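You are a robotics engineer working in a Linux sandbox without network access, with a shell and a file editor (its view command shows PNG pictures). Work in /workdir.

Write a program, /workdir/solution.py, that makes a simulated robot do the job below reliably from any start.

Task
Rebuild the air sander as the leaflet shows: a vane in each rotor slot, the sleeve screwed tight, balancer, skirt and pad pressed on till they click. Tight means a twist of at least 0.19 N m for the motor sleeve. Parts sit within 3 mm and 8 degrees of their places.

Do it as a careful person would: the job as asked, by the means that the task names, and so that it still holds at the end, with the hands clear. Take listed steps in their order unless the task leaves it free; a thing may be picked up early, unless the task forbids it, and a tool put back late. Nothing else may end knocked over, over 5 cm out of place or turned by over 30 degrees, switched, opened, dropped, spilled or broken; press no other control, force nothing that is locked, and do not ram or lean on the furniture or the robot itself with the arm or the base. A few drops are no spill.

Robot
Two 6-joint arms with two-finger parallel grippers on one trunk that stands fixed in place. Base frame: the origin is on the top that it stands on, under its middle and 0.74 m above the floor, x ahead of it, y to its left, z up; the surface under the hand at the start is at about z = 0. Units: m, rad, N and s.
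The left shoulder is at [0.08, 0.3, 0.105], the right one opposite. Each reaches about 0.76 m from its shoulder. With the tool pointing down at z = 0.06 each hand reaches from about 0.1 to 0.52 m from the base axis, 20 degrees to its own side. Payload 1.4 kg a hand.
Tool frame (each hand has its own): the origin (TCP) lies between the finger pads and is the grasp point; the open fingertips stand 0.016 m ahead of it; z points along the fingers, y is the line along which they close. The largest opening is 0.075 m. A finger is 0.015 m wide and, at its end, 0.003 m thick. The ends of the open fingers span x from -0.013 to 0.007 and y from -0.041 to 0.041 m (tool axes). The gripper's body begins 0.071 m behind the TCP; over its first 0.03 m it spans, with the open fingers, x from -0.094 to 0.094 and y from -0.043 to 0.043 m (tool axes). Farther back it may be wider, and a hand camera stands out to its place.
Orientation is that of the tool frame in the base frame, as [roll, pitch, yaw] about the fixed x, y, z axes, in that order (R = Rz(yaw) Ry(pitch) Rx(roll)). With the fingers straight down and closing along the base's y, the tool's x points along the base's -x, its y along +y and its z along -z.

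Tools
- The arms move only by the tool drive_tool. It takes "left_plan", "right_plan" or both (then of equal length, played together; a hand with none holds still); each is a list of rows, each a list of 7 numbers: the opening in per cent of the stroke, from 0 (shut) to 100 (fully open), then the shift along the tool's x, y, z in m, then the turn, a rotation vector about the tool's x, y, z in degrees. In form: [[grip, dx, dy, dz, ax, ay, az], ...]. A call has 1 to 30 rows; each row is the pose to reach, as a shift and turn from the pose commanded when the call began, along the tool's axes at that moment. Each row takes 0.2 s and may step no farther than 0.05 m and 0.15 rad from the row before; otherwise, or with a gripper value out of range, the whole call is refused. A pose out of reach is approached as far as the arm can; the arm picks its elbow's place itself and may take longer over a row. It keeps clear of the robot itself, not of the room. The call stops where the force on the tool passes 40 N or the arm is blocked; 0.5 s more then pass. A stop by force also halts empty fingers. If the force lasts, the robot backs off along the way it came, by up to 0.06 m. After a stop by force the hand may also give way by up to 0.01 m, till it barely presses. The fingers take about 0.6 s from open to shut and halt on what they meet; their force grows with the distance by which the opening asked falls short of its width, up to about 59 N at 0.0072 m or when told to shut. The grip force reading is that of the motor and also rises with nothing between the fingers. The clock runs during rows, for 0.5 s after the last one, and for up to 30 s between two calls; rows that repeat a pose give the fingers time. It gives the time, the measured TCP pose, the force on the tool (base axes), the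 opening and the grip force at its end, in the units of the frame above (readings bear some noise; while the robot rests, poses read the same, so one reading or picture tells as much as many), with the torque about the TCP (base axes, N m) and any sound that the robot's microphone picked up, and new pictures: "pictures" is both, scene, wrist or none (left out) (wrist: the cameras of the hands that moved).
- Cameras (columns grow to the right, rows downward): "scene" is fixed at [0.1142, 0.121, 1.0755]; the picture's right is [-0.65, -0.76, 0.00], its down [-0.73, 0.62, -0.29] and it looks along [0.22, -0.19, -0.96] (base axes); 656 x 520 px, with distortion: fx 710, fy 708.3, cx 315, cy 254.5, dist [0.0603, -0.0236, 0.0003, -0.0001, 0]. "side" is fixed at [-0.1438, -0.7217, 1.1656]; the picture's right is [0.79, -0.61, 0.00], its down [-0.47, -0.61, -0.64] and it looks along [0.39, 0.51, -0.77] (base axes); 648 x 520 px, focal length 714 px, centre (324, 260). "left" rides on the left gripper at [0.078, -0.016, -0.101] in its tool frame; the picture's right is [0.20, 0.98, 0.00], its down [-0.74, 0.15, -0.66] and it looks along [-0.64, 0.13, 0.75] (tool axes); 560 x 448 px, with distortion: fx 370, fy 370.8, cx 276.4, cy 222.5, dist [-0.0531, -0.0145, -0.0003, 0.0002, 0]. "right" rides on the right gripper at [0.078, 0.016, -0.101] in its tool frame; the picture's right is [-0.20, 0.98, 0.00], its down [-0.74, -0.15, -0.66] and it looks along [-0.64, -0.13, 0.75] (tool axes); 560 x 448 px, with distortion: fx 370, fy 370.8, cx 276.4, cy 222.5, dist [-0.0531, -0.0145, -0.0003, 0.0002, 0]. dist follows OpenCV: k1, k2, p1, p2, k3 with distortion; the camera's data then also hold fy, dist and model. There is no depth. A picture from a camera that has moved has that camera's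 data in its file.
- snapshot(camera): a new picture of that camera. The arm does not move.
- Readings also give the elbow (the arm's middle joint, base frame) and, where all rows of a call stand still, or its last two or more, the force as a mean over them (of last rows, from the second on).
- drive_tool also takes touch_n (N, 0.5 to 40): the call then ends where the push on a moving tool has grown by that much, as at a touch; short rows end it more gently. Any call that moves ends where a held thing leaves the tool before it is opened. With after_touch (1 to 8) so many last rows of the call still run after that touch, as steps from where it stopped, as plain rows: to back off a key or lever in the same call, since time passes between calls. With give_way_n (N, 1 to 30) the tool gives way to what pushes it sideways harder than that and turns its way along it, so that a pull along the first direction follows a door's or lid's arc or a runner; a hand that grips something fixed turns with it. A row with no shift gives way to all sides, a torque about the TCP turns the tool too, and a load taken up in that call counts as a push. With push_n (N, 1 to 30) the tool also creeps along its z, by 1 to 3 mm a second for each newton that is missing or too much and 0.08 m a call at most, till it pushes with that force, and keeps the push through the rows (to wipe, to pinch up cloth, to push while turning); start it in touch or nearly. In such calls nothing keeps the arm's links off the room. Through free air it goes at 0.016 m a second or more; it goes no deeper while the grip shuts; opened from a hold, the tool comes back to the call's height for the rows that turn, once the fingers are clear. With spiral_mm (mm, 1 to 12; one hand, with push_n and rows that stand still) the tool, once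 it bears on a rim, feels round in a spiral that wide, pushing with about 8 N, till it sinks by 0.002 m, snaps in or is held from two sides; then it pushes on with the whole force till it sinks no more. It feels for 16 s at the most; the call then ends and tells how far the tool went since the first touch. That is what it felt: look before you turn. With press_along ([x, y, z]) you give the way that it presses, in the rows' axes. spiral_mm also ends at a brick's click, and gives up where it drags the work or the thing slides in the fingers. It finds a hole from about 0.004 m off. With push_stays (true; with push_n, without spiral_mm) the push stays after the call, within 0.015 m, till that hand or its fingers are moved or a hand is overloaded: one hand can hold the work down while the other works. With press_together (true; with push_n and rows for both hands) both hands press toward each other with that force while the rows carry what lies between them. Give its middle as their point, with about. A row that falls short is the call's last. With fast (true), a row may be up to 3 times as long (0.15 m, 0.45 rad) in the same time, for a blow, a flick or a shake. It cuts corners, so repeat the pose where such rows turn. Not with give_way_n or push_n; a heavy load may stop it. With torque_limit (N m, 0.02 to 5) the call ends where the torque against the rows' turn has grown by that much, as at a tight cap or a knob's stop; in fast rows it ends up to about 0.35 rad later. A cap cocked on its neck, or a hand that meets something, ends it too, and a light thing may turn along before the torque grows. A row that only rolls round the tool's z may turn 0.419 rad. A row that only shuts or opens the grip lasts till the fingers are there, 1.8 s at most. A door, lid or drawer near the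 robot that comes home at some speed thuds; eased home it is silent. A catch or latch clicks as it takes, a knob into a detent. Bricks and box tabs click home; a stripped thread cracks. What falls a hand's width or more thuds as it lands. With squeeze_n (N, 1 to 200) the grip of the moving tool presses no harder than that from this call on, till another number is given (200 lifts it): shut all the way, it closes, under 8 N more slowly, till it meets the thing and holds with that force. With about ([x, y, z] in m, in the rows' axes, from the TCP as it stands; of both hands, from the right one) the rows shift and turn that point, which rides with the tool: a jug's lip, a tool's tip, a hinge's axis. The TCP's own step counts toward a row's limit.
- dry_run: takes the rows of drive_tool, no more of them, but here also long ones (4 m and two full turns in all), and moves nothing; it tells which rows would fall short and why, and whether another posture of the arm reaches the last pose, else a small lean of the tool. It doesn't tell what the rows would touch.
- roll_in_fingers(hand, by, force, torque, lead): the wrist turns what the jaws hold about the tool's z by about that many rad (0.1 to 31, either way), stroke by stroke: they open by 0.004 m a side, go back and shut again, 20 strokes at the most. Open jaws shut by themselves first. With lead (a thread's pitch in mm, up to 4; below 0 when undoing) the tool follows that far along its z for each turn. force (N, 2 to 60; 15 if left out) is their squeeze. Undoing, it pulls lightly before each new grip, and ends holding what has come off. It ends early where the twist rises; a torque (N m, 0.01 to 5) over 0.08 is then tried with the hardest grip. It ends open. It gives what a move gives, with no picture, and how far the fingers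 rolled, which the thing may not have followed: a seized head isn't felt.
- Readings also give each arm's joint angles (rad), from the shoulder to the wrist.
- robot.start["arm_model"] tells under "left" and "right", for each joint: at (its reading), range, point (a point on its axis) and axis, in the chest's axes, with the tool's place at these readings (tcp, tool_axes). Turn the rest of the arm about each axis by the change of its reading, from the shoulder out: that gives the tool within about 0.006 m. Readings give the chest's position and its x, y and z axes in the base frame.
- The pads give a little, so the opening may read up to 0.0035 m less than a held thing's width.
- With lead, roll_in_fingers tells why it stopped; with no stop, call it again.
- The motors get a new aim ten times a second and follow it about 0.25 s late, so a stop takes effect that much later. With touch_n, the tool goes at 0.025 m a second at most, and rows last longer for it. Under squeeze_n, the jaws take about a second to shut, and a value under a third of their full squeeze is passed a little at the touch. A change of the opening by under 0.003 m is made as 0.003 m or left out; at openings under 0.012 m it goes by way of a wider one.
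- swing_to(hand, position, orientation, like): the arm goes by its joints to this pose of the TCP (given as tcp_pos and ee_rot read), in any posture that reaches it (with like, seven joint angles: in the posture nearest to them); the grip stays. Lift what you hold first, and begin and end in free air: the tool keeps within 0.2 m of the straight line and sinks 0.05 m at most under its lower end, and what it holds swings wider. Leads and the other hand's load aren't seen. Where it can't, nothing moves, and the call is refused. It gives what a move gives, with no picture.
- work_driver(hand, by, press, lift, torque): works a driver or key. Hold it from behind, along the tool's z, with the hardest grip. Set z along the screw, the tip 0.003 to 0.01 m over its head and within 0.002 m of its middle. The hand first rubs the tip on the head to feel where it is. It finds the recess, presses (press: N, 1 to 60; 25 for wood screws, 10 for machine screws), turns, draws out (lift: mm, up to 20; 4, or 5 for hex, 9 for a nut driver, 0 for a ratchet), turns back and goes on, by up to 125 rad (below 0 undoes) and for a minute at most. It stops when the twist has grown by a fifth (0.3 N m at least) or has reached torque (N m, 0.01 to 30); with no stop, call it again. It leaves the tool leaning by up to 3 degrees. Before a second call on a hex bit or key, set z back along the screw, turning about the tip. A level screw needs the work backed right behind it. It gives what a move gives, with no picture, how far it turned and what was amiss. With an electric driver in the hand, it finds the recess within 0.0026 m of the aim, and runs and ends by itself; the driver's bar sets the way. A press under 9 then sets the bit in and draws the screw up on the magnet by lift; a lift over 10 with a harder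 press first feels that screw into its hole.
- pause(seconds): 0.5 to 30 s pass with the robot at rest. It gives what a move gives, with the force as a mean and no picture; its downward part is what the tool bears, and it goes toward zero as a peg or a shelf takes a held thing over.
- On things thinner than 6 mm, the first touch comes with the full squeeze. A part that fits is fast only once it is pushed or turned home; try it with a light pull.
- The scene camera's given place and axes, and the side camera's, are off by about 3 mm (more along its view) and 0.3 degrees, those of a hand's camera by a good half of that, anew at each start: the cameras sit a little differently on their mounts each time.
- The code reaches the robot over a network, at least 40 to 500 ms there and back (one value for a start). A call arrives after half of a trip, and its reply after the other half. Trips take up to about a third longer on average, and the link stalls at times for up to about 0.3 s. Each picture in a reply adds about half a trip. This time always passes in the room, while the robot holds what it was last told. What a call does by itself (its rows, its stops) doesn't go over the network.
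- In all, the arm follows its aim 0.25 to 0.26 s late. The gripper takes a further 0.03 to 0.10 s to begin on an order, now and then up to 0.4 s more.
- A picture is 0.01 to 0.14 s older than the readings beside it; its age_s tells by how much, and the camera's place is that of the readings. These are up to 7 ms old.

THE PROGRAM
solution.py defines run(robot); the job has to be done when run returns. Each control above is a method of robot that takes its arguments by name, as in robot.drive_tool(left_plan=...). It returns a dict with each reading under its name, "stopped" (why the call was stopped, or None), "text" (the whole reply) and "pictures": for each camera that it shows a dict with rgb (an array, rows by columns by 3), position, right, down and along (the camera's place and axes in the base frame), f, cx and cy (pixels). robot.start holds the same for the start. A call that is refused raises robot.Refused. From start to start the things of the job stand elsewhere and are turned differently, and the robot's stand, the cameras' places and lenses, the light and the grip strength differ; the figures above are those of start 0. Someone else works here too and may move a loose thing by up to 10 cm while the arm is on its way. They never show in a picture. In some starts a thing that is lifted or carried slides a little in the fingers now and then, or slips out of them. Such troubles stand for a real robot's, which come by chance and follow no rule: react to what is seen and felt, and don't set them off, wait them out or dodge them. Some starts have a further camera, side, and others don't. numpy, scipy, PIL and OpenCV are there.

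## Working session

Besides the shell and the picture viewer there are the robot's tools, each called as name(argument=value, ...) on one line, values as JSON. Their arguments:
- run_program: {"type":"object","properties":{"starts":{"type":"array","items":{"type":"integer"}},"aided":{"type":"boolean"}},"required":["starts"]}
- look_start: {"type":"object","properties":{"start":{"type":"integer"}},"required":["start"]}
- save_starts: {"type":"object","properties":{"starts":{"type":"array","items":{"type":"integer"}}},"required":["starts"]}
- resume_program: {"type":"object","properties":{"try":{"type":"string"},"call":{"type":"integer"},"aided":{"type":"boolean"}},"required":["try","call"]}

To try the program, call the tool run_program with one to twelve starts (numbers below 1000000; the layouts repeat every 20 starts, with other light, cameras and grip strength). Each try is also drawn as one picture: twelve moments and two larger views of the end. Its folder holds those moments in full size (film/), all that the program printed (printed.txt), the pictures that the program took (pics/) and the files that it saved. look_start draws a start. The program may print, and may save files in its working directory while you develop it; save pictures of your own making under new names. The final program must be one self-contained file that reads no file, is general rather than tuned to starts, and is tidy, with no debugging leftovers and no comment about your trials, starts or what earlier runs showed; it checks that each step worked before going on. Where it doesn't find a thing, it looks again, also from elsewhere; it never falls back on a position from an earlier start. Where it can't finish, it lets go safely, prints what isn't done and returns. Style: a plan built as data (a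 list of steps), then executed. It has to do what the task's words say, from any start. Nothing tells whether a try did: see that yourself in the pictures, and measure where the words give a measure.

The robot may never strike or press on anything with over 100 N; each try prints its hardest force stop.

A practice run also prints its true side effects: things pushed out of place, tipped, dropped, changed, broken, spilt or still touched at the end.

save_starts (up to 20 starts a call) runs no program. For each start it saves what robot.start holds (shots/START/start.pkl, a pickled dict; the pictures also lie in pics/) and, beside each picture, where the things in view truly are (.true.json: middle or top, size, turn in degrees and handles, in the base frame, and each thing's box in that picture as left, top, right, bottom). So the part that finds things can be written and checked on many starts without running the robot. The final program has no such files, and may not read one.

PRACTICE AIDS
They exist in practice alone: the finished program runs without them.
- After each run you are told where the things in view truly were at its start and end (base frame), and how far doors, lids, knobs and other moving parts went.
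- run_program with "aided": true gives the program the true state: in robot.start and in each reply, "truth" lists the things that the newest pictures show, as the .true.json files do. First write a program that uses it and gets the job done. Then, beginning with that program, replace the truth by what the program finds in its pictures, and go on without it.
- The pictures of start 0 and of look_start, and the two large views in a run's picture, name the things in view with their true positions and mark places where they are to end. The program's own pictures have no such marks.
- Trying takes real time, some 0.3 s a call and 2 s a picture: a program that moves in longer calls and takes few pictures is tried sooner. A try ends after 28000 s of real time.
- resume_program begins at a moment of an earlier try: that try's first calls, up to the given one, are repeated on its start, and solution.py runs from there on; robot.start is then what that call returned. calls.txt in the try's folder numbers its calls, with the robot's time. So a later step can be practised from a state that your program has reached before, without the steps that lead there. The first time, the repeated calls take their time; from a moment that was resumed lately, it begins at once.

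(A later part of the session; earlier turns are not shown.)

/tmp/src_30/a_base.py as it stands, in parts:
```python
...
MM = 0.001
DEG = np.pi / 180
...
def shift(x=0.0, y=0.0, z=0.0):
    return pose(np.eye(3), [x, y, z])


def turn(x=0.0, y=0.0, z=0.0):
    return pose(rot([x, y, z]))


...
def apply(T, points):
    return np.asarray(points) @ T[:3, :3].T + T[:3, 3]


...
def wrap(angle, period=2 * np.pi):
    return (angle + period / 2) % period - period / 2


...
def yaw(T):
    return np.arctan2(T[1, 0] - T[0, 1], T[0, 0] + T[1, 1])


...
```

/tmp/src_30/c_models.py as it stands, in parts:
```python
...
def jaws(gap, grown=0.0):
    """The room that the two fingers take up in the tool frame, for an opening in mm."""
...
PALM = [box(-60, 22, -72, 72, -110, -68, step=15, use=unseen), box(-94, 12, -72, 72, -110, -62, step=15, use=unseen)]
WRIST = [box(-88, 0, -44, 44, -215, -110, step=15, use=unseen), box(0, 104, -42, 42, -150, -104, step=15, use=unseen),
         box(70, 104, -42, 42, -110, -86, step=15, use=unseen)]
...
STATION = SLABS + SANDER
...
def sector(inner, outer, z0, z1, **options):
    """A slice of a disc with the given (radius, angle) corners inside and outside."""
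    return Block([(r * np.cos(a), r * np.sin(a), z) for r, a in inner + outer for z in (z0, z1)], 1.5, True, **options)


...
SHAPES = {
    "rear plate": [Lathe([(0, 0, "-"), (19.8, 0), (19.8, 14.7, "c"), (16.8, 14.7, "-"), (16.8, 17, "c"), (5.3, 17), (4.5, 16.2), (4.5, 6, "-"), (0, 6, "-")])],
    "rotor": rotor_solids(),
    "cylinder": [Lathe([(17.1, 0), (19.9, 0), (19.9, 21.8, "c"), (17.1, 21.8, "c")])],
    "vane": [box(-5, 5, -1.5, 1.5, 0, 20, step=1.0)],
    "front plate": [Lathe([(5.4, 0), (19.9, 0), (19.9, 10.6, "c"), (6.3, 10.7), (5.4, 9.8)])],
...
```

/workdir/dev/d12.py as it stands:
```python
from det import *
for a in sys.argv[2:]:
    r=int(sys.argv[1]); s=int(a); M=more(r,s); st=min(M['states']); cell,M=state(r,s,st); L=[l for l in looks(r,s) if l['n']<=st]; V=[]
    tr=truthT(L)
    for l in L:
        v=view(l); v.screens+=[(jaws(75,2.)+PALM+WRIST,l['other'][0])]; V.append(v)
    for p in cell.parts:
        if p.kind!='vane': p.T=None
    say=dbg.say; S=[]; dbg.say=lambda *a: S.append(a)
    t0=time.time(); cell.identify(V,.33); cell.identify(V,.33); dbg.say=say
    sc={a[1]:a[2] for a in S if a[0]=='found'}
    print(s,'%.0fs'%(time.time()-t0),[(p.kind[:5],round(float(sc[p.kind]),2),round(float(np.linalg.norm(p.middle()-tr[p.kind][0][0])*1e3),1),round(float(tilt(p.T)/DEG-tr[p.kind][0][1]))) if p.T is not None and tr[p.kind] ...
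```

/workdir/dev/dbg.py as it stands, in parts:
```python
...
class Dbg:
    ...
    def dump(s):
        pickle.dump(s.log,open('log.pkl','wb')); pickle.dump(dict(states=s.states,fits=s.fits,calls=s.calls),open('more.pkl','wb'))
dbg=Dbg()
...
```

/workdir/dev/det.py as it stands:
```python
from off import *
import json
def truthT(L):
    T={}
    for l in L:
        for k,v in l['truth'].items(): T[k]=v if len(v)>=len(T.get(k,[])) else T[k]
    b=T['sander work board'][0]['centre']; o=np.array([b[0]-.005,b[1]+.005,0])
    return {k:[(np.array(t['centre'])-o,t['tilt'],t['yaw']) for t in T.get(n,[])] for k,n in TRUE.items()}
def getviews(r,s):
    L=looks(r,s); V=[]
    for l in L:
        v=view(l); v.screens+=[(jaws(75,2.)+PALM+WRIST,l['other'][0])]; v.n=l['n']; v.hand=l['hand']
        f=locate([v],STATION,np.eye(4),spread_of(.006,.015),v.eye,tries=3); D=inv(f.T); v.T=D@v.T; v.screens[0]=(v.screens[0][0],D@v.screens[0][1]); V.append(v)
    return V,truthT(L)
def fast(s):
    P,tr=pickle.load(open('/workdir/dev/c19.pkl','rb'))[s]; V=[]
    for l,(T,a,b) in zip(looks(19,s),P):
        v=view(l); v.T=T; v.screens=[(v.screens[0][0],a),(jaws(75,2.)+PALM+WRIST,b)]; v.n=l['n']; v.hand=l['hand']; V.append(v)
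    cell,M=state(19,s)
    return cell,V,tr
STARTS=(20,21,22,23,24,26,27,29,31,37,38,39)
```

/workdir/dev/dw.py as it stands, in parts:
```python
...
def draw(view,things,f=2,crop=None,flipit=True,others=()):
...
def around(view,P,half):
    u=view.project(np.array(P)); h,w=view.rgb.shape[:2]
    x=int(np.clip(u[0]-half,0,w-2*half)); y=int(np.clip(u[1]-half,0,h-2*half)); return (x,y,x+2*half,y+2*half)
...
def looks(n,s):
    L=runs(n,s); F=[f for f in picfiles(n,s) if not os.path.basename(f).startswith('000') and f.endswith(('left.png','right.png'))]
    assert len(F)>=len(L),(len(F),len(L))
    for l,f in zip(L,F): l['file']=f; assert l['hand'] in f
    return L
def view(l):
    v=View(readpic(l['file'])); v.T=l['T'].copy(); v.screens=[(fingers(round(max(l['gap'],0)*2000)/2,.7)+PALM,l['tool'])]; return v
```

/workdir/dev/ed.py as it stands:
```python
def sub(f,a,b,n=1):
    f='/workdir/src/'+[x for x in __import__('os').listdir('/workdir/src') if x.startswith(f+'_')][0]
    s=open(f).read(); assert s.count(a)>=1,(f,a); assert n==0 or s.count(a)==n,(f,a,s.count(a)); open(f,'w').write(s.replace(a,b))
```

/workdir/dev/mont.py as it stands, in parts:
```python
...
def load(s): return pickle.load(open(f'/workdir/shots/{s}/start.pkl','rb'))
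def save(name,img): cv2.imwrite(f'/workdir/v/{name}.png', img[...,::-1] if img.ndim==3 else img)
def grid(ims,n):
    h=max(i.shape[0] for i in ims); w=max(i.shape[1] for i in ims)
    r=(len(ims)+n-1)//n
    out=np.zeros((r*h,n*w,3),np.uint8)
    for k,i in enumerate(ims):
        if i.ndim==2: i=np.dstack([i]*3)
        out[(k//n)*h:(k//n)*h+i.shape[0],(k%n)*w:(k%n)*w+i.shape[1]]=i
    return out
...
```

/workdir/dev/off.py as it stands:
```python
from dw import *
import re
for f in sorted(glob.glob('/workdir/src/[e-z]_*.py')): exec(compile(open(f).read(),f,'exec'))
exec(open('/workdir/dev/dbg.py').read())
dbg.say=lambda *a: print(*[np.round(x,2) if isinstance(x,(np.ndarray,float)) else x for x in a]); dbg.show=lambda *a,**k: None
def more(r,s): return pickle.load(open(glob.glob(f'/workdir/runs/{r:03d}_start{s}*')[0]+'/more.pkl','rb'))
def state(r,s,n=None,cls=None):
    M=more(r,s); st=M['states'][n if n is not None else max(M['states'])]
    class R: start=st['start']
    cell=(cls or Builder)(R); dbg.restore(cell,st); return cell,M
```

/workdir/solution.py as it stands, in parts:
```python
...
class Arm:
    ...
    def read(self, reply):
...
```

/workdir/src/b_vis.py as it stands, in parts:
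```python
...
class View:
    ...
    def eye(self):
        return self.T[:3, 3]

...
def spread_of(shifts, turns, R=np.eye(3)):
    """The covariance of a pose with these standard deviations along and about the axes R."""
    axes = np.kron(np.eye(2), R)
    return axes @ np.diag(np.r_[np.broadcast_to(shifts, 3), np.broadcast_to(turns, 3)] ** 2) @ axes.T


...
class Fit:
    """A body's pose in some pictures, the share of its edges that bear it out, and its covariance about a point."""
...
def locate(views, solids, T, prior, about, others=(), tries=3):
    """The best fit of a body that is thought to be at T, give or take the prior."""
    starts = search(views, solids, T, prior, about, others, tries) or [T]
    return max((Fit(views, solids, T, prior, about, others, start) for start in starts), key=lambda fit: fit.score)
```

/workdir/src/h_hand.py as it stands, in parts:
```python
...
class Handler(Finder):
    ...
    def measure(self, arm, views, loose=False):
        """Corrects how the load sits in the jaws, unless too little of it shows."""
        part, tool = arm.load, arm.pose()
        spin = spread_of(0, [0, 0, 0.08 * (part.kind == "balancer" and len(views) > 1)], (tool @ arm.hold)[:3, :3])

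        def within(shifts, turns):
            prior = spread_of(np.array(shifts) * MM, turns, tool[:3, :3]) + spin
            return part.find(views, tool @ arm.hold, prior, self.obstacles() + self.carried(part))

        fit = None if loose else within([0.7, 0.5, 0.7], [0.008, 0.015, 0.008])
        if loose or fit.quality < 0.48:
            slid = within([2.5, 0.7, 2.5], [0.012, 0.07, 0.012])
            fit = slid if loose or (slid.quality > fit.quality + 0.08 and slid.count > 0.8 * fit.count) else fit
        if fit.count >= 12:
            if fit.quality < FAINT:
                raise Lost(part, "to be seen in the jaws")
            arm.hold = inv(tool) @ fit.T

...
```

```bash
cd /workdir/dev; export OMP_NUM_THREADS=1 OPENBLAS_NUM_THREADS=1; cat > d17.py <<'E'
from det import *
def V(l):
    v=view(l); v.screens+=[(jaws(75,2.)+PALM+WRIST,l['other'][0])]; return v
dbg.say=lambda *a:None
ims=[]; data=[]
for a in sys.argv[1:]:
    r,s=map(int,a.split(':')); M=more(r,s); st=[n for n,x in M['states'].items() if x['tag']=='balancer above'][0]; LL=looks(r,s); L={l['n']:l for l in LL}
    F=[f for f in M['fits'] if f['kind']=='balancer' and st-22<f['n']<st+45]
    for f in F:
        t=next((L[n]['truth']['balancer'][0] for n in f['views'] if 'balancer' in L[n]['truth']),None)
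        if not t or t['tilt']>4: continue
        T=f['T']@turn(z=wrap(t['yaw']*DEG-yaw(f['T'])))
        for n in f['views']: data.append((s,n,L[n],T,f['n']>st))
pickle.dump(data,open('/tmp/bal.pkl','wb')); print(len(data))
pick=[d for d in data if not d[4]][::5][:6]+[d for d in data if d[4]][::9][:6]
for s,n,l,T,_ in pick:
    v=V(l); c=apply(T,[0,0,.008]); half=int(.024*v.f[0]/np.linalg.norm(c-v.eye)); im=draw(v,[(SHAPES['balancer'],T)],170/half,around(v,c,half)); ims.append(cv2.resize(im,(340,340)))
save('a',grid(ims,4))
E
python3 d17.py 30:110 30:104 29:61 29:68 30:114 30:105
```

```text
117
```

View /workdir/v/a.png

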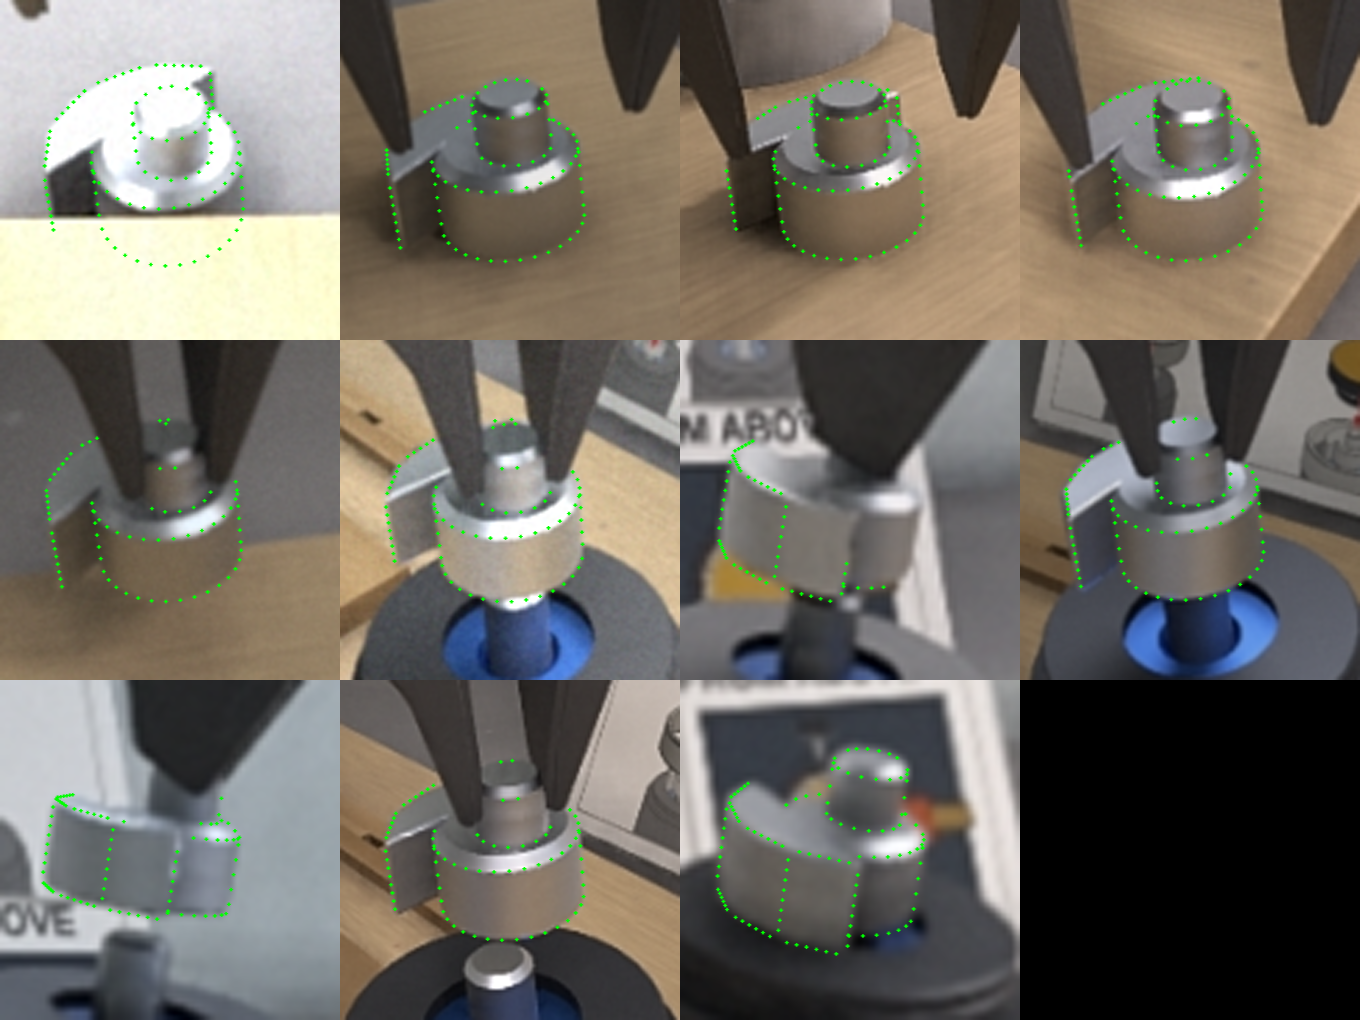

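```bash
cd /workdir/dev; export OMP_NUM_THREADS=1 OPENBLAS_NUM_THREADS=1; python3 d17.py 30:110 30:104 29:61 29:68 30:114 30:105 30:116 30:103 30:106 30:108 30:109 30:111 30:117 29:60 29:62 29:72 29:74 29:75 29:93; cat > d18.py <<'E'
from det import *
D=pickle.load(open('/tmp/bal.pkl','rb'))
def V(l):
    v=view(l); v.screens+=[(jaws(75,2.)+PALM+WRIST,l['other'][0])]; return v
def model(half=1.11,R=16.5,top=12,bot=0,inner=9.5,hi=None):
    hi=half if hi is None else hi
    def shows(a,b):
        ra,rb=np.hypot(*a[:2]),np.hypot(*b[:2])
        return max(ra,rb)>15 and (a[2]==b[2] or abs(a[1])>R*np.sin(half)-.1)
    w=sector([(inner,np.pi+a) for a in (-hi,hi)],[(R,np.pi+a) for a in np.linspace(-half,half,9)],bot,top,use=shows)
    s=SHAPES['balancer']; return [s[0],w,s[2]]
if __name__=='__main__':
    data=[(V(l),T) for s,n,l,T,_ in D[::3]]
    print(len(data))
    def score(m):
        out=[]
        for v,T in data:
            f=Fit([v],m,T,spread_of(.5*MM,[.01,.01,.004]),apply(T,[0,0,.01]),[(STATION,np.eye(4))],spreads=(1.4,1,.7)); out.append(f.quality)
        return np.mean(out)
    print('old',score(SHAPES['balancer']))
    P=dict(half=1.11,R=16.5,top=12,bot=0,hi=1.11); st=dict(half=.03,R=.25,top=.4,bot=.4,hi=.06); best=score(model(**P)); print(best)
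    for it in range(3):
        for k in P:
            for d in (1,-1):
                while True:
                    Q=dict(P,**{k:P[k]+d*st[k]}); s=score(model(**Q))
                    if s<=best: break
                    best,P=s,Q
            st[k]*=.6
        print(best,P,flush=True)
E
timeout 550 python3 d18.py
```

```text
406
136
old 0.5341625039993104
0.5162703378440696
0.5706086008162886 {'half': 1.11, 'R': 16.0, 'top': 11.6, 'bot': 0.8, 'hi': 0.8099999999999998}
0.5831997706298157 {'half': 1.1460000000000001, 'R': 16.15, 'top': 11.84, 'bot': 0.8, 'hi': 0.8099999999999998}
0.5882936861124519 {'half': 1.1244000000000003, 'R': 16.15, 'top': 11.84, 'bot': 0.656, 'hi': 0.7667999999999999}
```

```bash
cd /workdir/dev; export OMP_NUM_THREADS=1 OPENBLAS_NUM_THREADS=1; python3 - <<'E'
from ed import sub
sub('c','''        return abs(a[1] + b[1]) > 1

    weight = sector([], [(16.5, np.pi + a) for a in np.linspace(-1.11, 1.11, 5)], 0, 12, use=shows)
''','''        return max(np.hypot(*a[:2]), np.hypot(*b[:2])) > 15 and (a[2] == b[2] or abs(a[1]) > 14.4)

    weight = sector([(9.5, np.pi + a) for a in (-0.77, 0.77)], [(16.15, np.pi + a) for a in np.linspace(-1.125, 1.125, 9)], 0.6, 11.85, use=shows)
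''')
E
cat > d19.py <<'E'
from det import *
D=pickle.load(open('/tmp/bal.pkl','rb'))
def V(l):
    v=view(l); v.screens+=[(jaws(75,2.)+PALM+WRIST,l['other'][0])]; return v
rng=np.random.default_rng(0); E={}
for s,n,l,T,up in D:
    if up or T[2,3]>.015: continue
    T0=shift(*rng.normal(size=2)*1e-3)@T@turn(z=rng.normal()*.1); f=locate([V(l)],SHAPES['balancer'],T0,spread_of(3*MM,[.03,.03,.15]),apply(T0,[0,0,.01]),[(STATION,np.eye(4))],2)
    E.setdefault(s,[]).append('%.0f(%.2f)'%(wrap(yaw(f.T)-yaw(T))/DEG,f.quality))
for s in E: print(s,*E[s])
E
(python3 d19.py > o1.txt 2>&1 & python3 d16.py bal 30:110 30:116 30:103 30:104 30:105 30:106 30:108 30:109 30:111 30:114 30:117 29:60 29:61 29:62 29:68 29:69 29:72 29:74 29:75 29:93 > o2.txt 2>&1; wait); cat o1.txt o2.txt
```

```text
110 -1(0.69) -1(0.62) -1(0.66)
104 2(0.48) 1(0.44) -1(0.40)
61 -1(0.62) -1(0.56) -1(0.55)
68 -0(0.63) -1(0.55) -1(0.54) -1(0.53)
114 1(0.52) -0(0.33) 1(0.29)
105 -2(0.65) -2(0.55) -1(0.58)
116 -0(0.63) 1(0.41) 0(0.46)
103 1(0.55) 2(0.45) 2(0.47)
106 1(0.60) -0(0.64) -0(0.61)
108 -0(0.72) -1(0.63) -1(0.66)
109 0(0.68) -1(0.60) -0(0.59)
111 -1(0.66) -1(0.55) -1(0.56)
117 -0(0.62) -1(0.57) -1(0.59)
60 -0(0.60) -0(0.47)
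62 -0(0.69) -0(0.61) -0(0.59)
72 -1(0.64) 0(0.55) 0(0.55)
74 -1(0.60) 0(0.37) -5(0.36)
75 -0(0.55) -1(0.41) -0(0.42) -0(0.45)
93 -1(0.66) -0(0.62) -0(0.65)
110 8.0>1.5 8.1>0.5 8.9>0.9 8.2>-0.2 8.3>-0.1
116 4.1>-0.3 4.9>0.1 4.2>-0.5 4.5>-0.4 4.4>-0.4
103 3.8>0.2 3.3>-0.7 3.1>-1.3 3.6>-0.6 3.4>0.7
104 4.6>0.8 4.4>-0.4 3.7>-1.0 4.2>-0.5 3.6>-2.0
105 -2.2>1.3 -1.7>3.6 -1.3>2.7 -1.7>1.1 -1.5>1.3
106 -1.8>0.9 -2.0>1.2 -2.3>0.7 -2.2>0.5 -1.7>0.7
108 -1.0>-1.2 -0.8>-1.4 -1.0>-1.5 -1.2>-1.7 -1.0>-1.2
109 -3.1>-0.9 -2.8>-0.4 -2.8>-0.9 -2.7>-0.5
111 1.6>-0.5 1.2>-0.5 1.6>-0.7 1.4>-1.0 1.4>-0.7
114 4.4>0.3 4.4>-0.3 3.8>-0.8 3.7>-0.8 3.6>-1.0
117 -2.3>-2.2 -1.9>-0.9 -1.6>-0.9 -1.8>-1.0 -1.5>-0.4
60 -0.8>0.4 -0.7>0.7 -0.7>1.7
61 3.8>1.5 3.9>1.5 3.6>1.1 3.6>0.8
62 -0.3>1.2 -0.9>0.5 -0.9>1.6
68 1.5>-0.5 1.5>-0.6 2.0>1.0 1.9>0.7 2.0>1.1
69 -1.1>0.6 -0.9>1.0 -1.0>0.9 -1.0>1.0 -0.9>0.7
72 2.4>-1.1 2.2>-1.6 2.3>-0.7 1.8>-1.4 1.8>-1.5
74 3.4>-1.0 3.1>-1.7 3.0>-1.0 3.2>-0.9 3.6>-0.6
75 3.3>-1.0 2.9>-1.7 3.3>-0.9 2.9>-1.2 2.6>-1.6
93 -0.4>0.4 -1.0>-0.4 -1.0>-0.5 -0.7>-0.1 -0.9>-0.0
```

```bash
cd /workdir/dev; export OMP_NUM_THREADS=1 OPENBLAS_NUM_THREADS=1; sed -i 's/0.08 \* (part.kind == "balancer"/0.05 * (part.kind == "balancer"/' ../src/h_hand.py; grep -ho "heard: [a-z ,]*" ../runs/0{25,28,29,30}_start*/log.txt | sort | uniq -c; for s in 103 104 105 106 108 109 110 111 114 116 117; do grep stroke ../runs/030_start$s/log.txt | tail -2 | sed 's/  */ /g' | cut -c1-120; done; ./lg 30 105 350 375; ./lg 30 109 70 100; (python3 d12.py 30 103 104 105 106 108 > o1.txt 2>&1 & python3 d12.py 30 109 110 111 116 117 > o2.txt 2>&1; wait); cat o1.txt o2.txt
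```

```text
     90 heard: snap
[531 1031s] stroke 8 71.04 0.13 idle 11.6 twist 0.31 [-0.03, -0.07, 0.39] 54.3 6.0
[538 1048s] stroke 16 70.48 0.06 idle 13.49 twist 0.45 [0.02, 0.11, 0.5] 53.8 11.5
[556 859s] stroke 8 71.12 0.14 idle 11.64 twist 0.09 [0.25, -0.13, 0.14] 54.0 10.8
[557 863s] stroke 8 71.12 0.14 idle 11.64 twist 0.45 [-0.15, 0.03, 0.47] 54.3 8.6
[533 764s] stroke 8 71.35 0.18 idle 15.76 twist 0.13 [0.01, -0.07, 0.27] 54.6 6.6
[539 778s] stroke 16 70.75 0.15 idle 15.46 twist 0.59 [0.27, -0.07, 0.65] 53.8 14.9
[542 1001s] stroke 16 70.28 0.24 idle 19.68 twist 0.23 [0.2, 0.05, 0.38] 53.8 13.6
[543 1005s] stroke 16 70.28 0.24 idle 19.68 twist 0.38 [-0.13, -0.17, 0.58] 53.8 14.4
[536 779s] stroke 8 71.07 0.24 idle 17.76 twist 0.14 [-0.08, -0.16, 0.23] 54.7 6.6
[542 794s] stroke 16 70.51 0.16 idle 20.58 twist 0.47 [0.18, -0.12, 0.63] 54.1 13.6
[615 775s] stroke 16 71.25 0.25 idle 13.28 twist 0.04 [0.24, 0.02, 0.14] 54.2 13.5
[616 779s] stroke 16 71.25 0.25 idle 13.28 twist 0.4 [0.07, -0.22, 0.46] 54.5 11.8
[542 749s] stroke 8 71.1 0.12 idle 15.28 twist 0.21 [-0.03, -0.09, 0.31] 54.2 6.1
[548 763s] stroke 16 70.54 0.1 idle 17.15 twist 0.43 [0.14, 0.04, 0.54] 54.5 16.8
[535 788s] stroke 16 70.68 0.09 idle 20.56 twist 0.31 [0.12, -0.19, 0.39] 54.3 16.2
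[536 792s] stroke 16 70.68 0.09 idle 20.56 twist 0.37 [0.03, -0.15, 0.52] 53.7 12.4
[516 720s] stroke 8 70.86 0.17 idle 15.71 twist 0.05 [0.05, 0.18, 0.12] 54.5 10.0
[517 724s] stroke 8 70.86 0.17 idle 15.71 twist 0.37 [0.13, -0.03, 0.48] 54.5 9.8
[581 832s] stroke 8 71.25 0.13 idle 15.65 twist 0.17 [-0.17, -0.11, 0.31] 55.0 8.7
[588 847s] stroke 16 70.69 0.17 idle 14.6 twist 0.4 [0.11, -0.15, 0.48] 54.6 16.7
[572 772s] stroke 8 71.29 0.2 idle 12.5 twist 0.26 [-0.02, -0.08, 0.26] 54.4 9.0
[579 786s] stroke 16 70.76 0.18 idle 8.2 twist 0.52 [0.16, 0.02, 0.49] 54.4 18.8
[350 470s] sunk -0.56 [ 0.22 16.96 -0.29 -1.35 0.54 -0.49]
[352 470s] seen [ -0.06 0.02 -0.2 33.34 13.82 -51.38]
[356 473s] vane sits? 0 [(np.float64(0.5), np.float64(0.4)), (np.float64(0.49), np.float64(0.5)), (np.float64(0.43), np.float64(0.7))]
[356 473s] === mark 356 STEP 8 front plate real 1230
[356 473s] sits? front plate [134.03 230.71 100.77] 0.3 False
[356 473s] FAILED the front plate is not within reach
[356 473s] === mark 356 failed real 1236
[360 484s] sight front plate 0.82 7 8
[360 484s] sits? front plate [135.22 229.6 99.03] 0.35 False
[360 484s] plan front plate right direct lean 22 3.46 0.02 [ 0.63 -0.42 2.53 0.73 1.81 0.62] [0.84 0.52 1.15 1.1 1.61 0.08]
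[363 492s] sight front plate 0.82 0 6
[71 112s] align [ 0.82 -0.89 0.71 9.54 -21.92 -25.88]
[74 114s] align [ -1.06 1.17 0.04 11.1 -15.45 -21.8 ]
[77 115s] align [ -0.01 -0.15 0.36 9.4 -20.42 -22.03]
[79 119s] sunk 0.3 [ 0.72 35.04 -6.1 -6.35 1.74 0.94]
[81 119s] seen [-0.3 0.19 0.6 6.85 39.54 22.11]
[85 122s] sits? rear plate [0.24 0.03 0.15] 0.32 False
[85 122s] === mark 85 STEP 1 rotor real 696
[85 122s] sits? rotor [ 41.88 182.64 56.7 ] 90.96 False
[85 122s] plan rotor left stopover lean 90 11.6 0.02 [0.12 0.26 1.89 0.98 1.59 0.11] [ 0.15 -0.15 2.32 0.95 1.59 -1.43]
[88 129s] sight rotor 0.45 4 37
[88 129s] plan rotor left stopover lean 90 11.9 0.02 [0.12 0.25 1.91 0.98 1.6 0.11] [ 0.05 0.06 2.12 0.94 1.6 -1.01]
[91 136s] sight rotor 0.46 1 37
[97 143s] shut rotor 27.3 50.0
[99 145s] hold [-19.73 0.5 10.17] gap 27.3
103 64s [('rear ', 0.53, 0.7, 1), ('rotor', 0.61, 0.6, 0), ('cylin', 0.7, 1.3, 0), ('front', 0.71, 0.6, 1), ('sleev', 0.65, 0.9, 0), ('balan', 0.52, 3.6, 1), ('skirt', 0.68, 0.7, 0), ('pad', 0.54, 1.1, 1)]
104 72s [('rear ', 0.57, 0.2, 2), ('rotor', 0.51, 0.6, 1), ('cylin', 0.61, 0.6, 1), ('front', 0.62, 0.5, 1), ('sleev', 0.64, 0.7, 1), ('balan', 0.48, 2.8, 1), ('skirt', 0.73, 0.8, 0), ('pad', 0.66, 2.7, -1)]
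105 53s [('rear ', 0.55, 0.5, 1), ('rotor', 0.63, 0.4, 0), ('cylin', 0.63, 0.2, 0), ('front', 0.75, 2.8, 0), ('sleev', 0.75, 0.7, 0), ('balan', 0.61, 3.5, 1), ('skirt', 0.75, 0.7, 0), ('pad', 0.63, 1.3, 1)]
106 70s [('rear ', 0.56, 0.6, 1), ('rotor', 0.52, 0.8, 1), ('cylin', 0.57, 0.5, 1), ('front', 0.65, 2.3, 1), ('sleev', 0.58, 0.8, 1), ('balan', 0.64, 2.6, 1), ('skirt', 0.6, 0.2, 1), ('pad', 0.42, 0.9, -1)]
108 120s [('rear ', 0.65, 0.3, 2), ('rotor', None), ('cylin', 0.44, 4.2, 5), ('front', 0.74, 0.7, 2), ('sleev', 0.78, 0.6, 0), ('balan', 0.56, 3.1, 1), ('skirt', 0.71, 0.6, 0), ('pad', 0.6, 0.6, 1)]
109 122s [('rear ', 0.6, 0.3, 0), ('rotor', 0.38, 17.5, 1), ('cylin', 0.71, 1.2, 1), ('front', 0.7, 0.9, 1), ('sleev', 0.63, 0.6, 1), ('balan', 0.46, 5.3, 16), ('skirt', 0.67, 1.5, 0), ('pad', 0.69, 0.5, 0)]
110 94s [('rear ', 0.6, 0.3, 1), ('rotor', 0.62, 0.5, 0), ('cylin', 0.65, 1.0, 1), ('front', 0.74, 0.9, 1), ('sleev', 0.62, 0.8, 1), ('balan', 0.48, 1.7, 1), ('skirt', 0.63, 0.7, 1), ('pad', 0.51, 0.5, 1)]
111 109s [('rear ', 0.52, 0.6, 2), ('rotor', 0.64, 0.5, 1), ('cylin', 0.55, 1.0, 3), ('front', 0.74, 0.9, 1), ('sleev', 0.68, 0.8, 1), ('balan', 0.59, 2.3, 1), ('skirt', 0.73, 3.6, 0), ('pad', 0.61, 0.6, 1)]
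116 53s [('rear ', 0.48, 1.0, 1), ('rotor', 0.51, 0.6, 0), ('cylin', 0.63, 0.3, 0), ('front', 0.66, 1.2, 1), ('sleev', 0.67, 0.6, 0), ('balan', 0.45, 3.3, 3), ('skirt', 0.74, 1.4, 0), ('pad', 0.59, 2.3, 1)]
117 85s [('rear ', 0.56, 0.5, 2), ('rotor', 0.61, 0.6, 0), ('cylin', 0.47, 0.4, 3), ('front', 0.72, 0.9, 2), ('sleev', 0.72, 0.4, 0), ('balan', 0.54, 2.5, 1), ('skirt', 0.62, 0.9, 1), ('pad', 0.64, 3.3, 1)]
```

```bash
cd /workdir/dev; cat > fin <<'E'
#!/bin/bash
cd /workdir; cat src/[a-z]_*.py | grep -v '#D$' | sed -e :a -e '/^\n*$/{$d;N;ba' -e '}' > solution.py; python3 -m py_compile solution.py; grep -c dbg solution.py; wc -l solution.py
E
chmod +x fin; ./fin; python3 -m pyflakes ../solution.py 2>&1 | head; python3 - <<'E'
import ast,re,collections
src=open('/workdir/solution.py').read(); t=ast.parse(src)
words=collections.Counter(re.findall(r'[A-Za-z_]\w*',src))
for n in ast.walk(t):
    if isinstance(n,(ast.FunctionDef,ast.ClassDef)):
        if words[n.name]<2: print('unused',n.name)
    if isinstance(n,ast.FunctionDef):
        st={x.id for x in ast.walk(n) if isinstance(x,ast.Name) and isinstance(x.ctx,ast.Store)}|{a.arg for a in n.args.args}
        ld={x.id for x in ast.walk(n) if isinstance(x,ast.Name) and isinstance(x.ctx,ast.Load)}
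        if st-ld-{'_','self'}: print(n.name,'unused locals',st-ld-{'_','self'})
        for a in n.args.args[len(n.args.args)-len(n.args.defaults):]:
            pass
for n in t.body:
    if isinstance(n,ast.Assign):
        for x in ast.walk(n.targets[0]):
            if isinstance(x,ast.Name) and words[x.id]<2: print('unused const',x.id)
print('preload',words['preload'])
L=src.split('\n'); print(collections.Counter(len(l)//10*10 for l in L if len(l)>=110))
print('no docstring:',[n.name for n in ast.walk(t) if isinstance(n,(ast.FunctionDef,ast.ClassDef)) and not ast.get_docstring(n) and n.end_lineno-n.lineno>5])
E
grep -n '.\{141,\}' ../solution.py | cut -c1-200
```

```text
0
1935 solution.py
python3.13: No module named pyflakes
unseen unused locals {'a', 'b'}
unused const JAW_BACK
unused const PLATE_TOP
preload 3
Counter({110: 68, 120: 51, 130: 22, 140: 13, 150: 8, 160: 3})
no docstring: ['rotor_solids', 'balancer_solids', 'run', '__init__', 'hides', 'distance', '__init__', '__init__', 'project', '__init__', '__init__', '__init__', 'read', '__init__', '__init__', 'call', 'go', 'find_leaflet', 'release', 'place', 'spin_rotor']
373:        return np.array([np.minimum(cv2.GaussianBlur(m * np.float32(2.5 * blur), (0, 0), blur), 204).astype(np.uint8) for m in self.ridges()])
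533:    return lobes + [Lathe([(0, 0, "-"), (3.3, 0), (4.1, 0.8), (4.1, 10, "-"), (5, 10, "-"), (5, 30), (5, 55.1, "c"), (4.1, 56), (0, 56, "-")])]
540:    weight = sector([(9.5, np.pi + a) for a in (-0.77, 0.77)], [(16.15, np.pi + a) for a in np.linspace(-1.125, 1.125, 9)], 0.6, 11.85, use=shows)
547:    "rear plate": [Lathe([(0, 0, "-"), (19.8, 0), (19.8, 14.7, "c"), (16.8, 14.7, "-"), (16.8, 17, "c"), (5.3, 17), (4.5, 16.2), (4.5, 6, "-"), (0, 6, "-")])],
552:    "sleeve": [Lathe([(23.6, 0, "-"), (27.45, 0), (27.45, 48.3, "c"), (24.5, 48.3, "-"), (24.5, 54.8), (11.8, 54.8, "c"), (11.8, 52, "-"), (23.6, 52, "-")])],
555:    "pad": [Lathe([(5, 0, "-"), (17.8, 0), (17.8, 11.5, "-"), (25.15, 11.5), (25.15, 21.8, "c"), (0, 21.8, "-"), (0, 8, "-"), (5, 8, "-")])]}
689:        J, lever = self.jacobian(eye), [np.block([[np.eye(3), -skew(eye - p)], [np.zeros((3, 3)), np.eye(3)]]) for p in (T[:3, 3], self.foot)]
720:        return (np.linalg.norm(points - self.chain.point[0, :2], axis=-1).min(-1) > 0.108 - lenience) & (np.linalg.norm(points, axis=-1).min(-1) > 0.123 - lenience)
743:        self.cell.call("swing_to", hand=self.hand, position=T[:3, 3].tolist(), orientation=Rotation.from_matrix(T[:3, :3]).as_euler("xyz").tolist())
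939:        choices = list(itertools.product((0, 0.3, -0.3, 0.6, -0.6, 0.9, -0.9), (0, 0.15, -0.15, -0.3, -0.45), (0, 0.025, 0.05, 0.08, 0.12), (0.12, 0.3, -0.05)))
948:                if margin > 0.04 and self.room_for(arm, q, self.obstacles(), 0.016) >= 0.016 and all(self.apart(arm, q, b) > 0.01 for b in beside))
971:        return min(np.linalg.norm(limbs[0][:, None] - limbs[1], axis=2).min() - 0.13, crosswise - 0.07, clearance(*hands[0], hands[1:], 0.05) - 0.022)
1159:            q, margin = arm.posture(pose(tool_axes(bearing + swerve * arm.side, lean), arm.foot * [1, 1, 0] + toward(bearing) * radius + UP * height))
1170:        fits = [locate(views, SHEET, shift(0.185, y), prior, np.array([0.185, y, 0]), [(STATION, np.eye(4))], 2) for y in np.arange(-0.1, 0.11, 0.04)]
1180:                and all(np.linalg.norm(part.middle(T) - p.middle()) > 0.7 * (part.radius + p.radius) for p in self.parts if p.T is not None and p is not part))
1244:        ways = [way for x in np.arange(-0.19, 0.2, 0.036) for y in np.arange(-0.54, 0.55, 0.036) for way in rests(part, (np.array([x, y, 0]), UP), False)]
1255:            near = [view for view in views if view.inside(view.project(part.middle(T))) and np.linalg.norm(part.middle(T) - view.eye) < 0.55]
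1284:            ways += [(T @ turn(z=angle), spread_of(4 * MM, [0.05, 0.05, 0.2], T[:3, :3])) for T in ends for angle in TURNS.get(part.kind, [])]
1290:            scores = [score * colour_match(part, view, fit.T, others) * (1 if self.possible(part, fit.T) else 0.6) for score, fit in zip(scores, fits)]
1618:            if off @ np.linalg.solve(spread, off) < 2.0 or not looks_left or not arm.settle(aim @ inv(arm.hold), aim[:3, 3], spread * 0.6, 1):
1809:        choices = [(strain(arm, ring(arm, -sweep, sweep)).max() - 9 * sweep, arm, sweep) for arm in self.arms for sweep in (1.6, 1.3, 1.0, 0.7)]
1828:                arm.follow(arm.posture(np.array([moved(start, np.r_[0, 0, a * THREAD_PITCH / (2 * np.pi), 0, 0, a], np.zeros(3)) for a in turns]))[0], free=False)
```

```bash
cd /workdir/dev; cp ../solution.py /tmp/before_tidy.py; grep -n '.\{131,\}' ../solution.py | cut -d: -f2-
```

```text
        return np.array([np.minimum(cv2.GaussianBlur(m * np.float32(2.5 * blur), (0, 0), blur), 204).astype(np.uint8) for m in self.ridges()])
    Lathe([(0, 25, "-"), (31, 25, "-"), (31, 45, "-"), (30.5, 52), (29.8, 57), (29.1, 62), (26, 66, "-"), (22, 67.5, "-"), (0, 67.5, "-")]),
    Lathe([(0, 67.5, "-"), (23.55, 67.9), (23.55, 79.4), (22.85, 80.1), (21.5, 80.1, "-"), (20.5, 79, "-"), (20.5, 74, "-"), (0, 74, "-")]),
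    lobes = [sector([(3.3, a + SLOT_PITCH / 2)], [(14, a + b) for b in np.linspace(half, SLOT_PITCH - half, 5)], 10, 30, use=shows)
    return lobes + [Lathe([(0, 0, "-"), (3.3, 0), (4.1, 0.8), (4.1, 10, "-"), (5, 10, "-"), (5, 30), (5, 55.1, "c"), (4.1, 56), (0, 56, "-")])]
    weight = sector([(9.5, np.pi + a) for a in (-0.77, 0.77)], [(16.15, np.pi + a) for a in np.linspace(-1.125, 1.125, 9)], 0.6, 11.85, use=shows)
    "rear plate": [Lathe([(0, 0, "-"), (19.8, 0), (19.8, 14.7, "c"), (16.8, 14.7, "-"), (16.8, 17, "c"), (5.3, 17), (4.5, 16.2), (4.5, 6, "-"), (0, 6, "-")])],
    "sleeve": [Lathe([(23.6, 0, "-"), (27.45, 0), (27.45, 48.3, "c"), (24.5, 48.3, "-"), (24.5, 54.8), (11.8, 54.8, "c"), (11.8, 52, "-"), (23.6, 52, "-")])],
    "pad": [Lathe([(5, 0, "-"), (17.8, 0), (17.8, 11.5, "-"), (25.15, 11.5), (25.15, 21.8, "c"), (0, 21.8, "-"), (0, 8, "-"), (5, 8, "-")])]}
            error = np.concatenate([goal[..., :3, 3] - T[..., :3, 3], rotvec(goal[..., :3, :3] @ T[..., :3, :3].swapaxes(-1, -2))], -1)
        J, lever = self.jacobian(eye), [np.block([[np.eye(3), -skew(eye - p)], [np.zeros((3, 3)), np.eye(3)]]) for p in (T[:3, 3], self.foot)]
        return (np.linalg.norm(points - self.chain.point[0, :2], axis=-1).min(-1) > 0.108 - lenience) & (np.linalg.norm(points, axis=-1).min(-1) > 0.123 - lenience)
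            size = max(np.linalg.norm(b[:3, 3] - a[:3, 3]) / ROW_SHIFT, np.linalg.norm(rotvec(a[:3, :3].T @ b[:3, :3])) / ROW_TURN)
        self.cell.call("swing_to", hand=self.hand, position=T[:3, 3].tolist(), orientation=Rotation.from_matrix(T[:3, :3]).as_euler("xyz").tolist())
        self.send([self.q + self.lag.mean(0) + self.bearing(self.q)] * 2, 0.6, **({} if squeeze is None else {"squeeze_n": squeeze}))
        """The solids that tell a camera's pose, and the bodies that may hide them. Fitted round parts stand in for the station."""
        choices = list(itertools.product((0, 0.3, -0.3, 0.6, -0.6, 0.9, -0.9), (0, 0.15, -0.15, -0.3, -0.45), (0, 0.025, 0.05, 0.08, 0.12), (0.12, 0.3, -0.05)))
                if margin > 0.04 and self.room_for(arm, q, self.obstacles(), 0.016) >= 0.016 and all(self.apart(arm, q, b) > 0.01 for b in beside))
        crosswise = min(s.distance(apply(inv(T), points)).min() for (_, T), points in zip(hands, limbs[::-1]) for s in PALM + WRIST)
        return min(np.linalg.norm(limbs[0][:, None] - limbs[1], axis=2).min() - 0.13, crosswise - 0.07, clearance(*hands[0], hands[1:], 0.05) - 0.022)
        rise = max(level - place[2], 0) * UP + max(radius - np.linalg.norm((place - arm.foot)[:2]), 0) * toward(arm.heading(place))
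SURVEY = [(-0.6, 0.28, 0.18, 0.09, 0.0), (-0.6, 0.28, 0.22, 0.26, 0.5), (-1.2, 0.22, 0.18, 0.09, 0.5), (-1.2, 0.22, 0.14, 0.26, 1.0),
COLOURS = {"rear plate": ((0, 0.3, 0), (0.1, 1, 0.6)), "rotor": ((0, 0, 0), (0.15, 0.25, 0.9)), "cylinder": ((0, 0, 0), (0.1, 0.25, 0.7)),
           "front plate": ((0.35, 0, 0), (1, 0.1, 0.7)), "sleeve": ((0, 0, 0.3), (0.2, 0.2, 1)), "balancer": ((0, 0, 0), (0.1, 0.2, 0.5)),
    count, labels = cv2.connectedComponents(cv2.dilate(edges.astype(np.uint8), cv2.getStructuringElement(cv2.MORPH_ELLIPSE, (11, 11))))
    return ways + [at(rot([0, 0, angle]) @ rot([np.pi / 2, 0, 0]), level, 0.15) for level in levels for angle in FALLS.get(part.kind, [])]
            q, margin = arm.posture(pose(tool_axes(bearing + swerve * arm.side, lean), arm.foot * [1, 1, 0] + toward(bearing) * radius + UP * height))
        fits = [locate(views, SHEET, shift(0.185, y), prior, np.array([0.185, y, 0]), [(STATION, np.eye(4))], 2) for y in np.arange(-0.1, 0.11, 0.04)]
                and all(np.linalg.norm(part.middle(T) - p.middle()) > 0.7 * (part.radius + p.radius) for p in self.parts if p.T is not None and p is not part))
            for (uv, centre), part in itertools.product(spots(view, known + self.room[1:], [arm.foot for arm in self.arms]), parts):
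                places += [(np.linalg.norm(low - view.eye), view, low)] if np.hypot(*low[:2]) > 0.035 and abs(low[0]) < 0.25 else []
                near = sorted((v for v in views if v.inside(v.project(place), 10)), key=lambda v: np.linalg.norm(v.eye - place))[:4]
                        for fit in sorted(fits, key=lambda fit: -fit.quality)[:8] for T in (fit.T, levelled(fit.T, vane.middle(fit.T)))]
        ways = [way for x in np.arange(-0.19, 0.2, 0.036) for y in np.arange(-0.54, 0.55, 0.036) for way in rests(part, (np.array([x, y, 0]), UP), False)]
            near = [view for view in views if view.inside(view.project(part.middle(T))) and np.linalg.norm(part.middle(T) - view.eye) < 0.55]
            ways += [(T @ turn(z=angle), spread_of(4 * MM, [0.05, 0.05, 0.2], T[:3, :3])) for T in ends for angle in TURNS.get(part.kind, [])]
            scores = [score * colour_match(part, view, fit.T, others) * (1 if self.possible(part, fit.T) else 0.6) for score, fit in zip(scores, fits)]
        """Looks for a part round its last place, then all over the table. A part that keeps getting lost is first looked for afresh."""
            choices = list(itertools.product([grip], SPINS, grip.lean + np.array([0, 8, 16, -8, -16] + [24, 32] * int(tilt(T) > TILTED))))
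        bodies, wanted = [(STATION[1:], np.eye(4))] + self.room[1:] + self.things(part), np.hypot(part.radius, part.height / 2) + 0.018
            if off @ np.linalg.solve(spread, off) < 2.0 or not looks_left or not arm.settle(aim @ inv(arm.hold), aim[:3, 3], spread * 0.6, 1):
        arm.follow(arm.posture(np.array([moved(arm.pose(), np.r_[0, 0, 0, 0, 0, a], rest[:3, 3]) for a in turns]), arm.q)[0], free=False)
        choices = [(strain(arm, ring(arm, -sweep, sweep)).max() - 9 * sweep, arm, sweep) for arm in self.arms for sweep in (1.6, 1.3, 1.0, 0.7)]
                arm.follow(arm.posture(np.array([moved(start, np.r_[0, 0, a * THREAD_PITCH / (2 * np.pi), 0, 0, a], np.zeros(3)) for a in turns]))[0], free=False)
```

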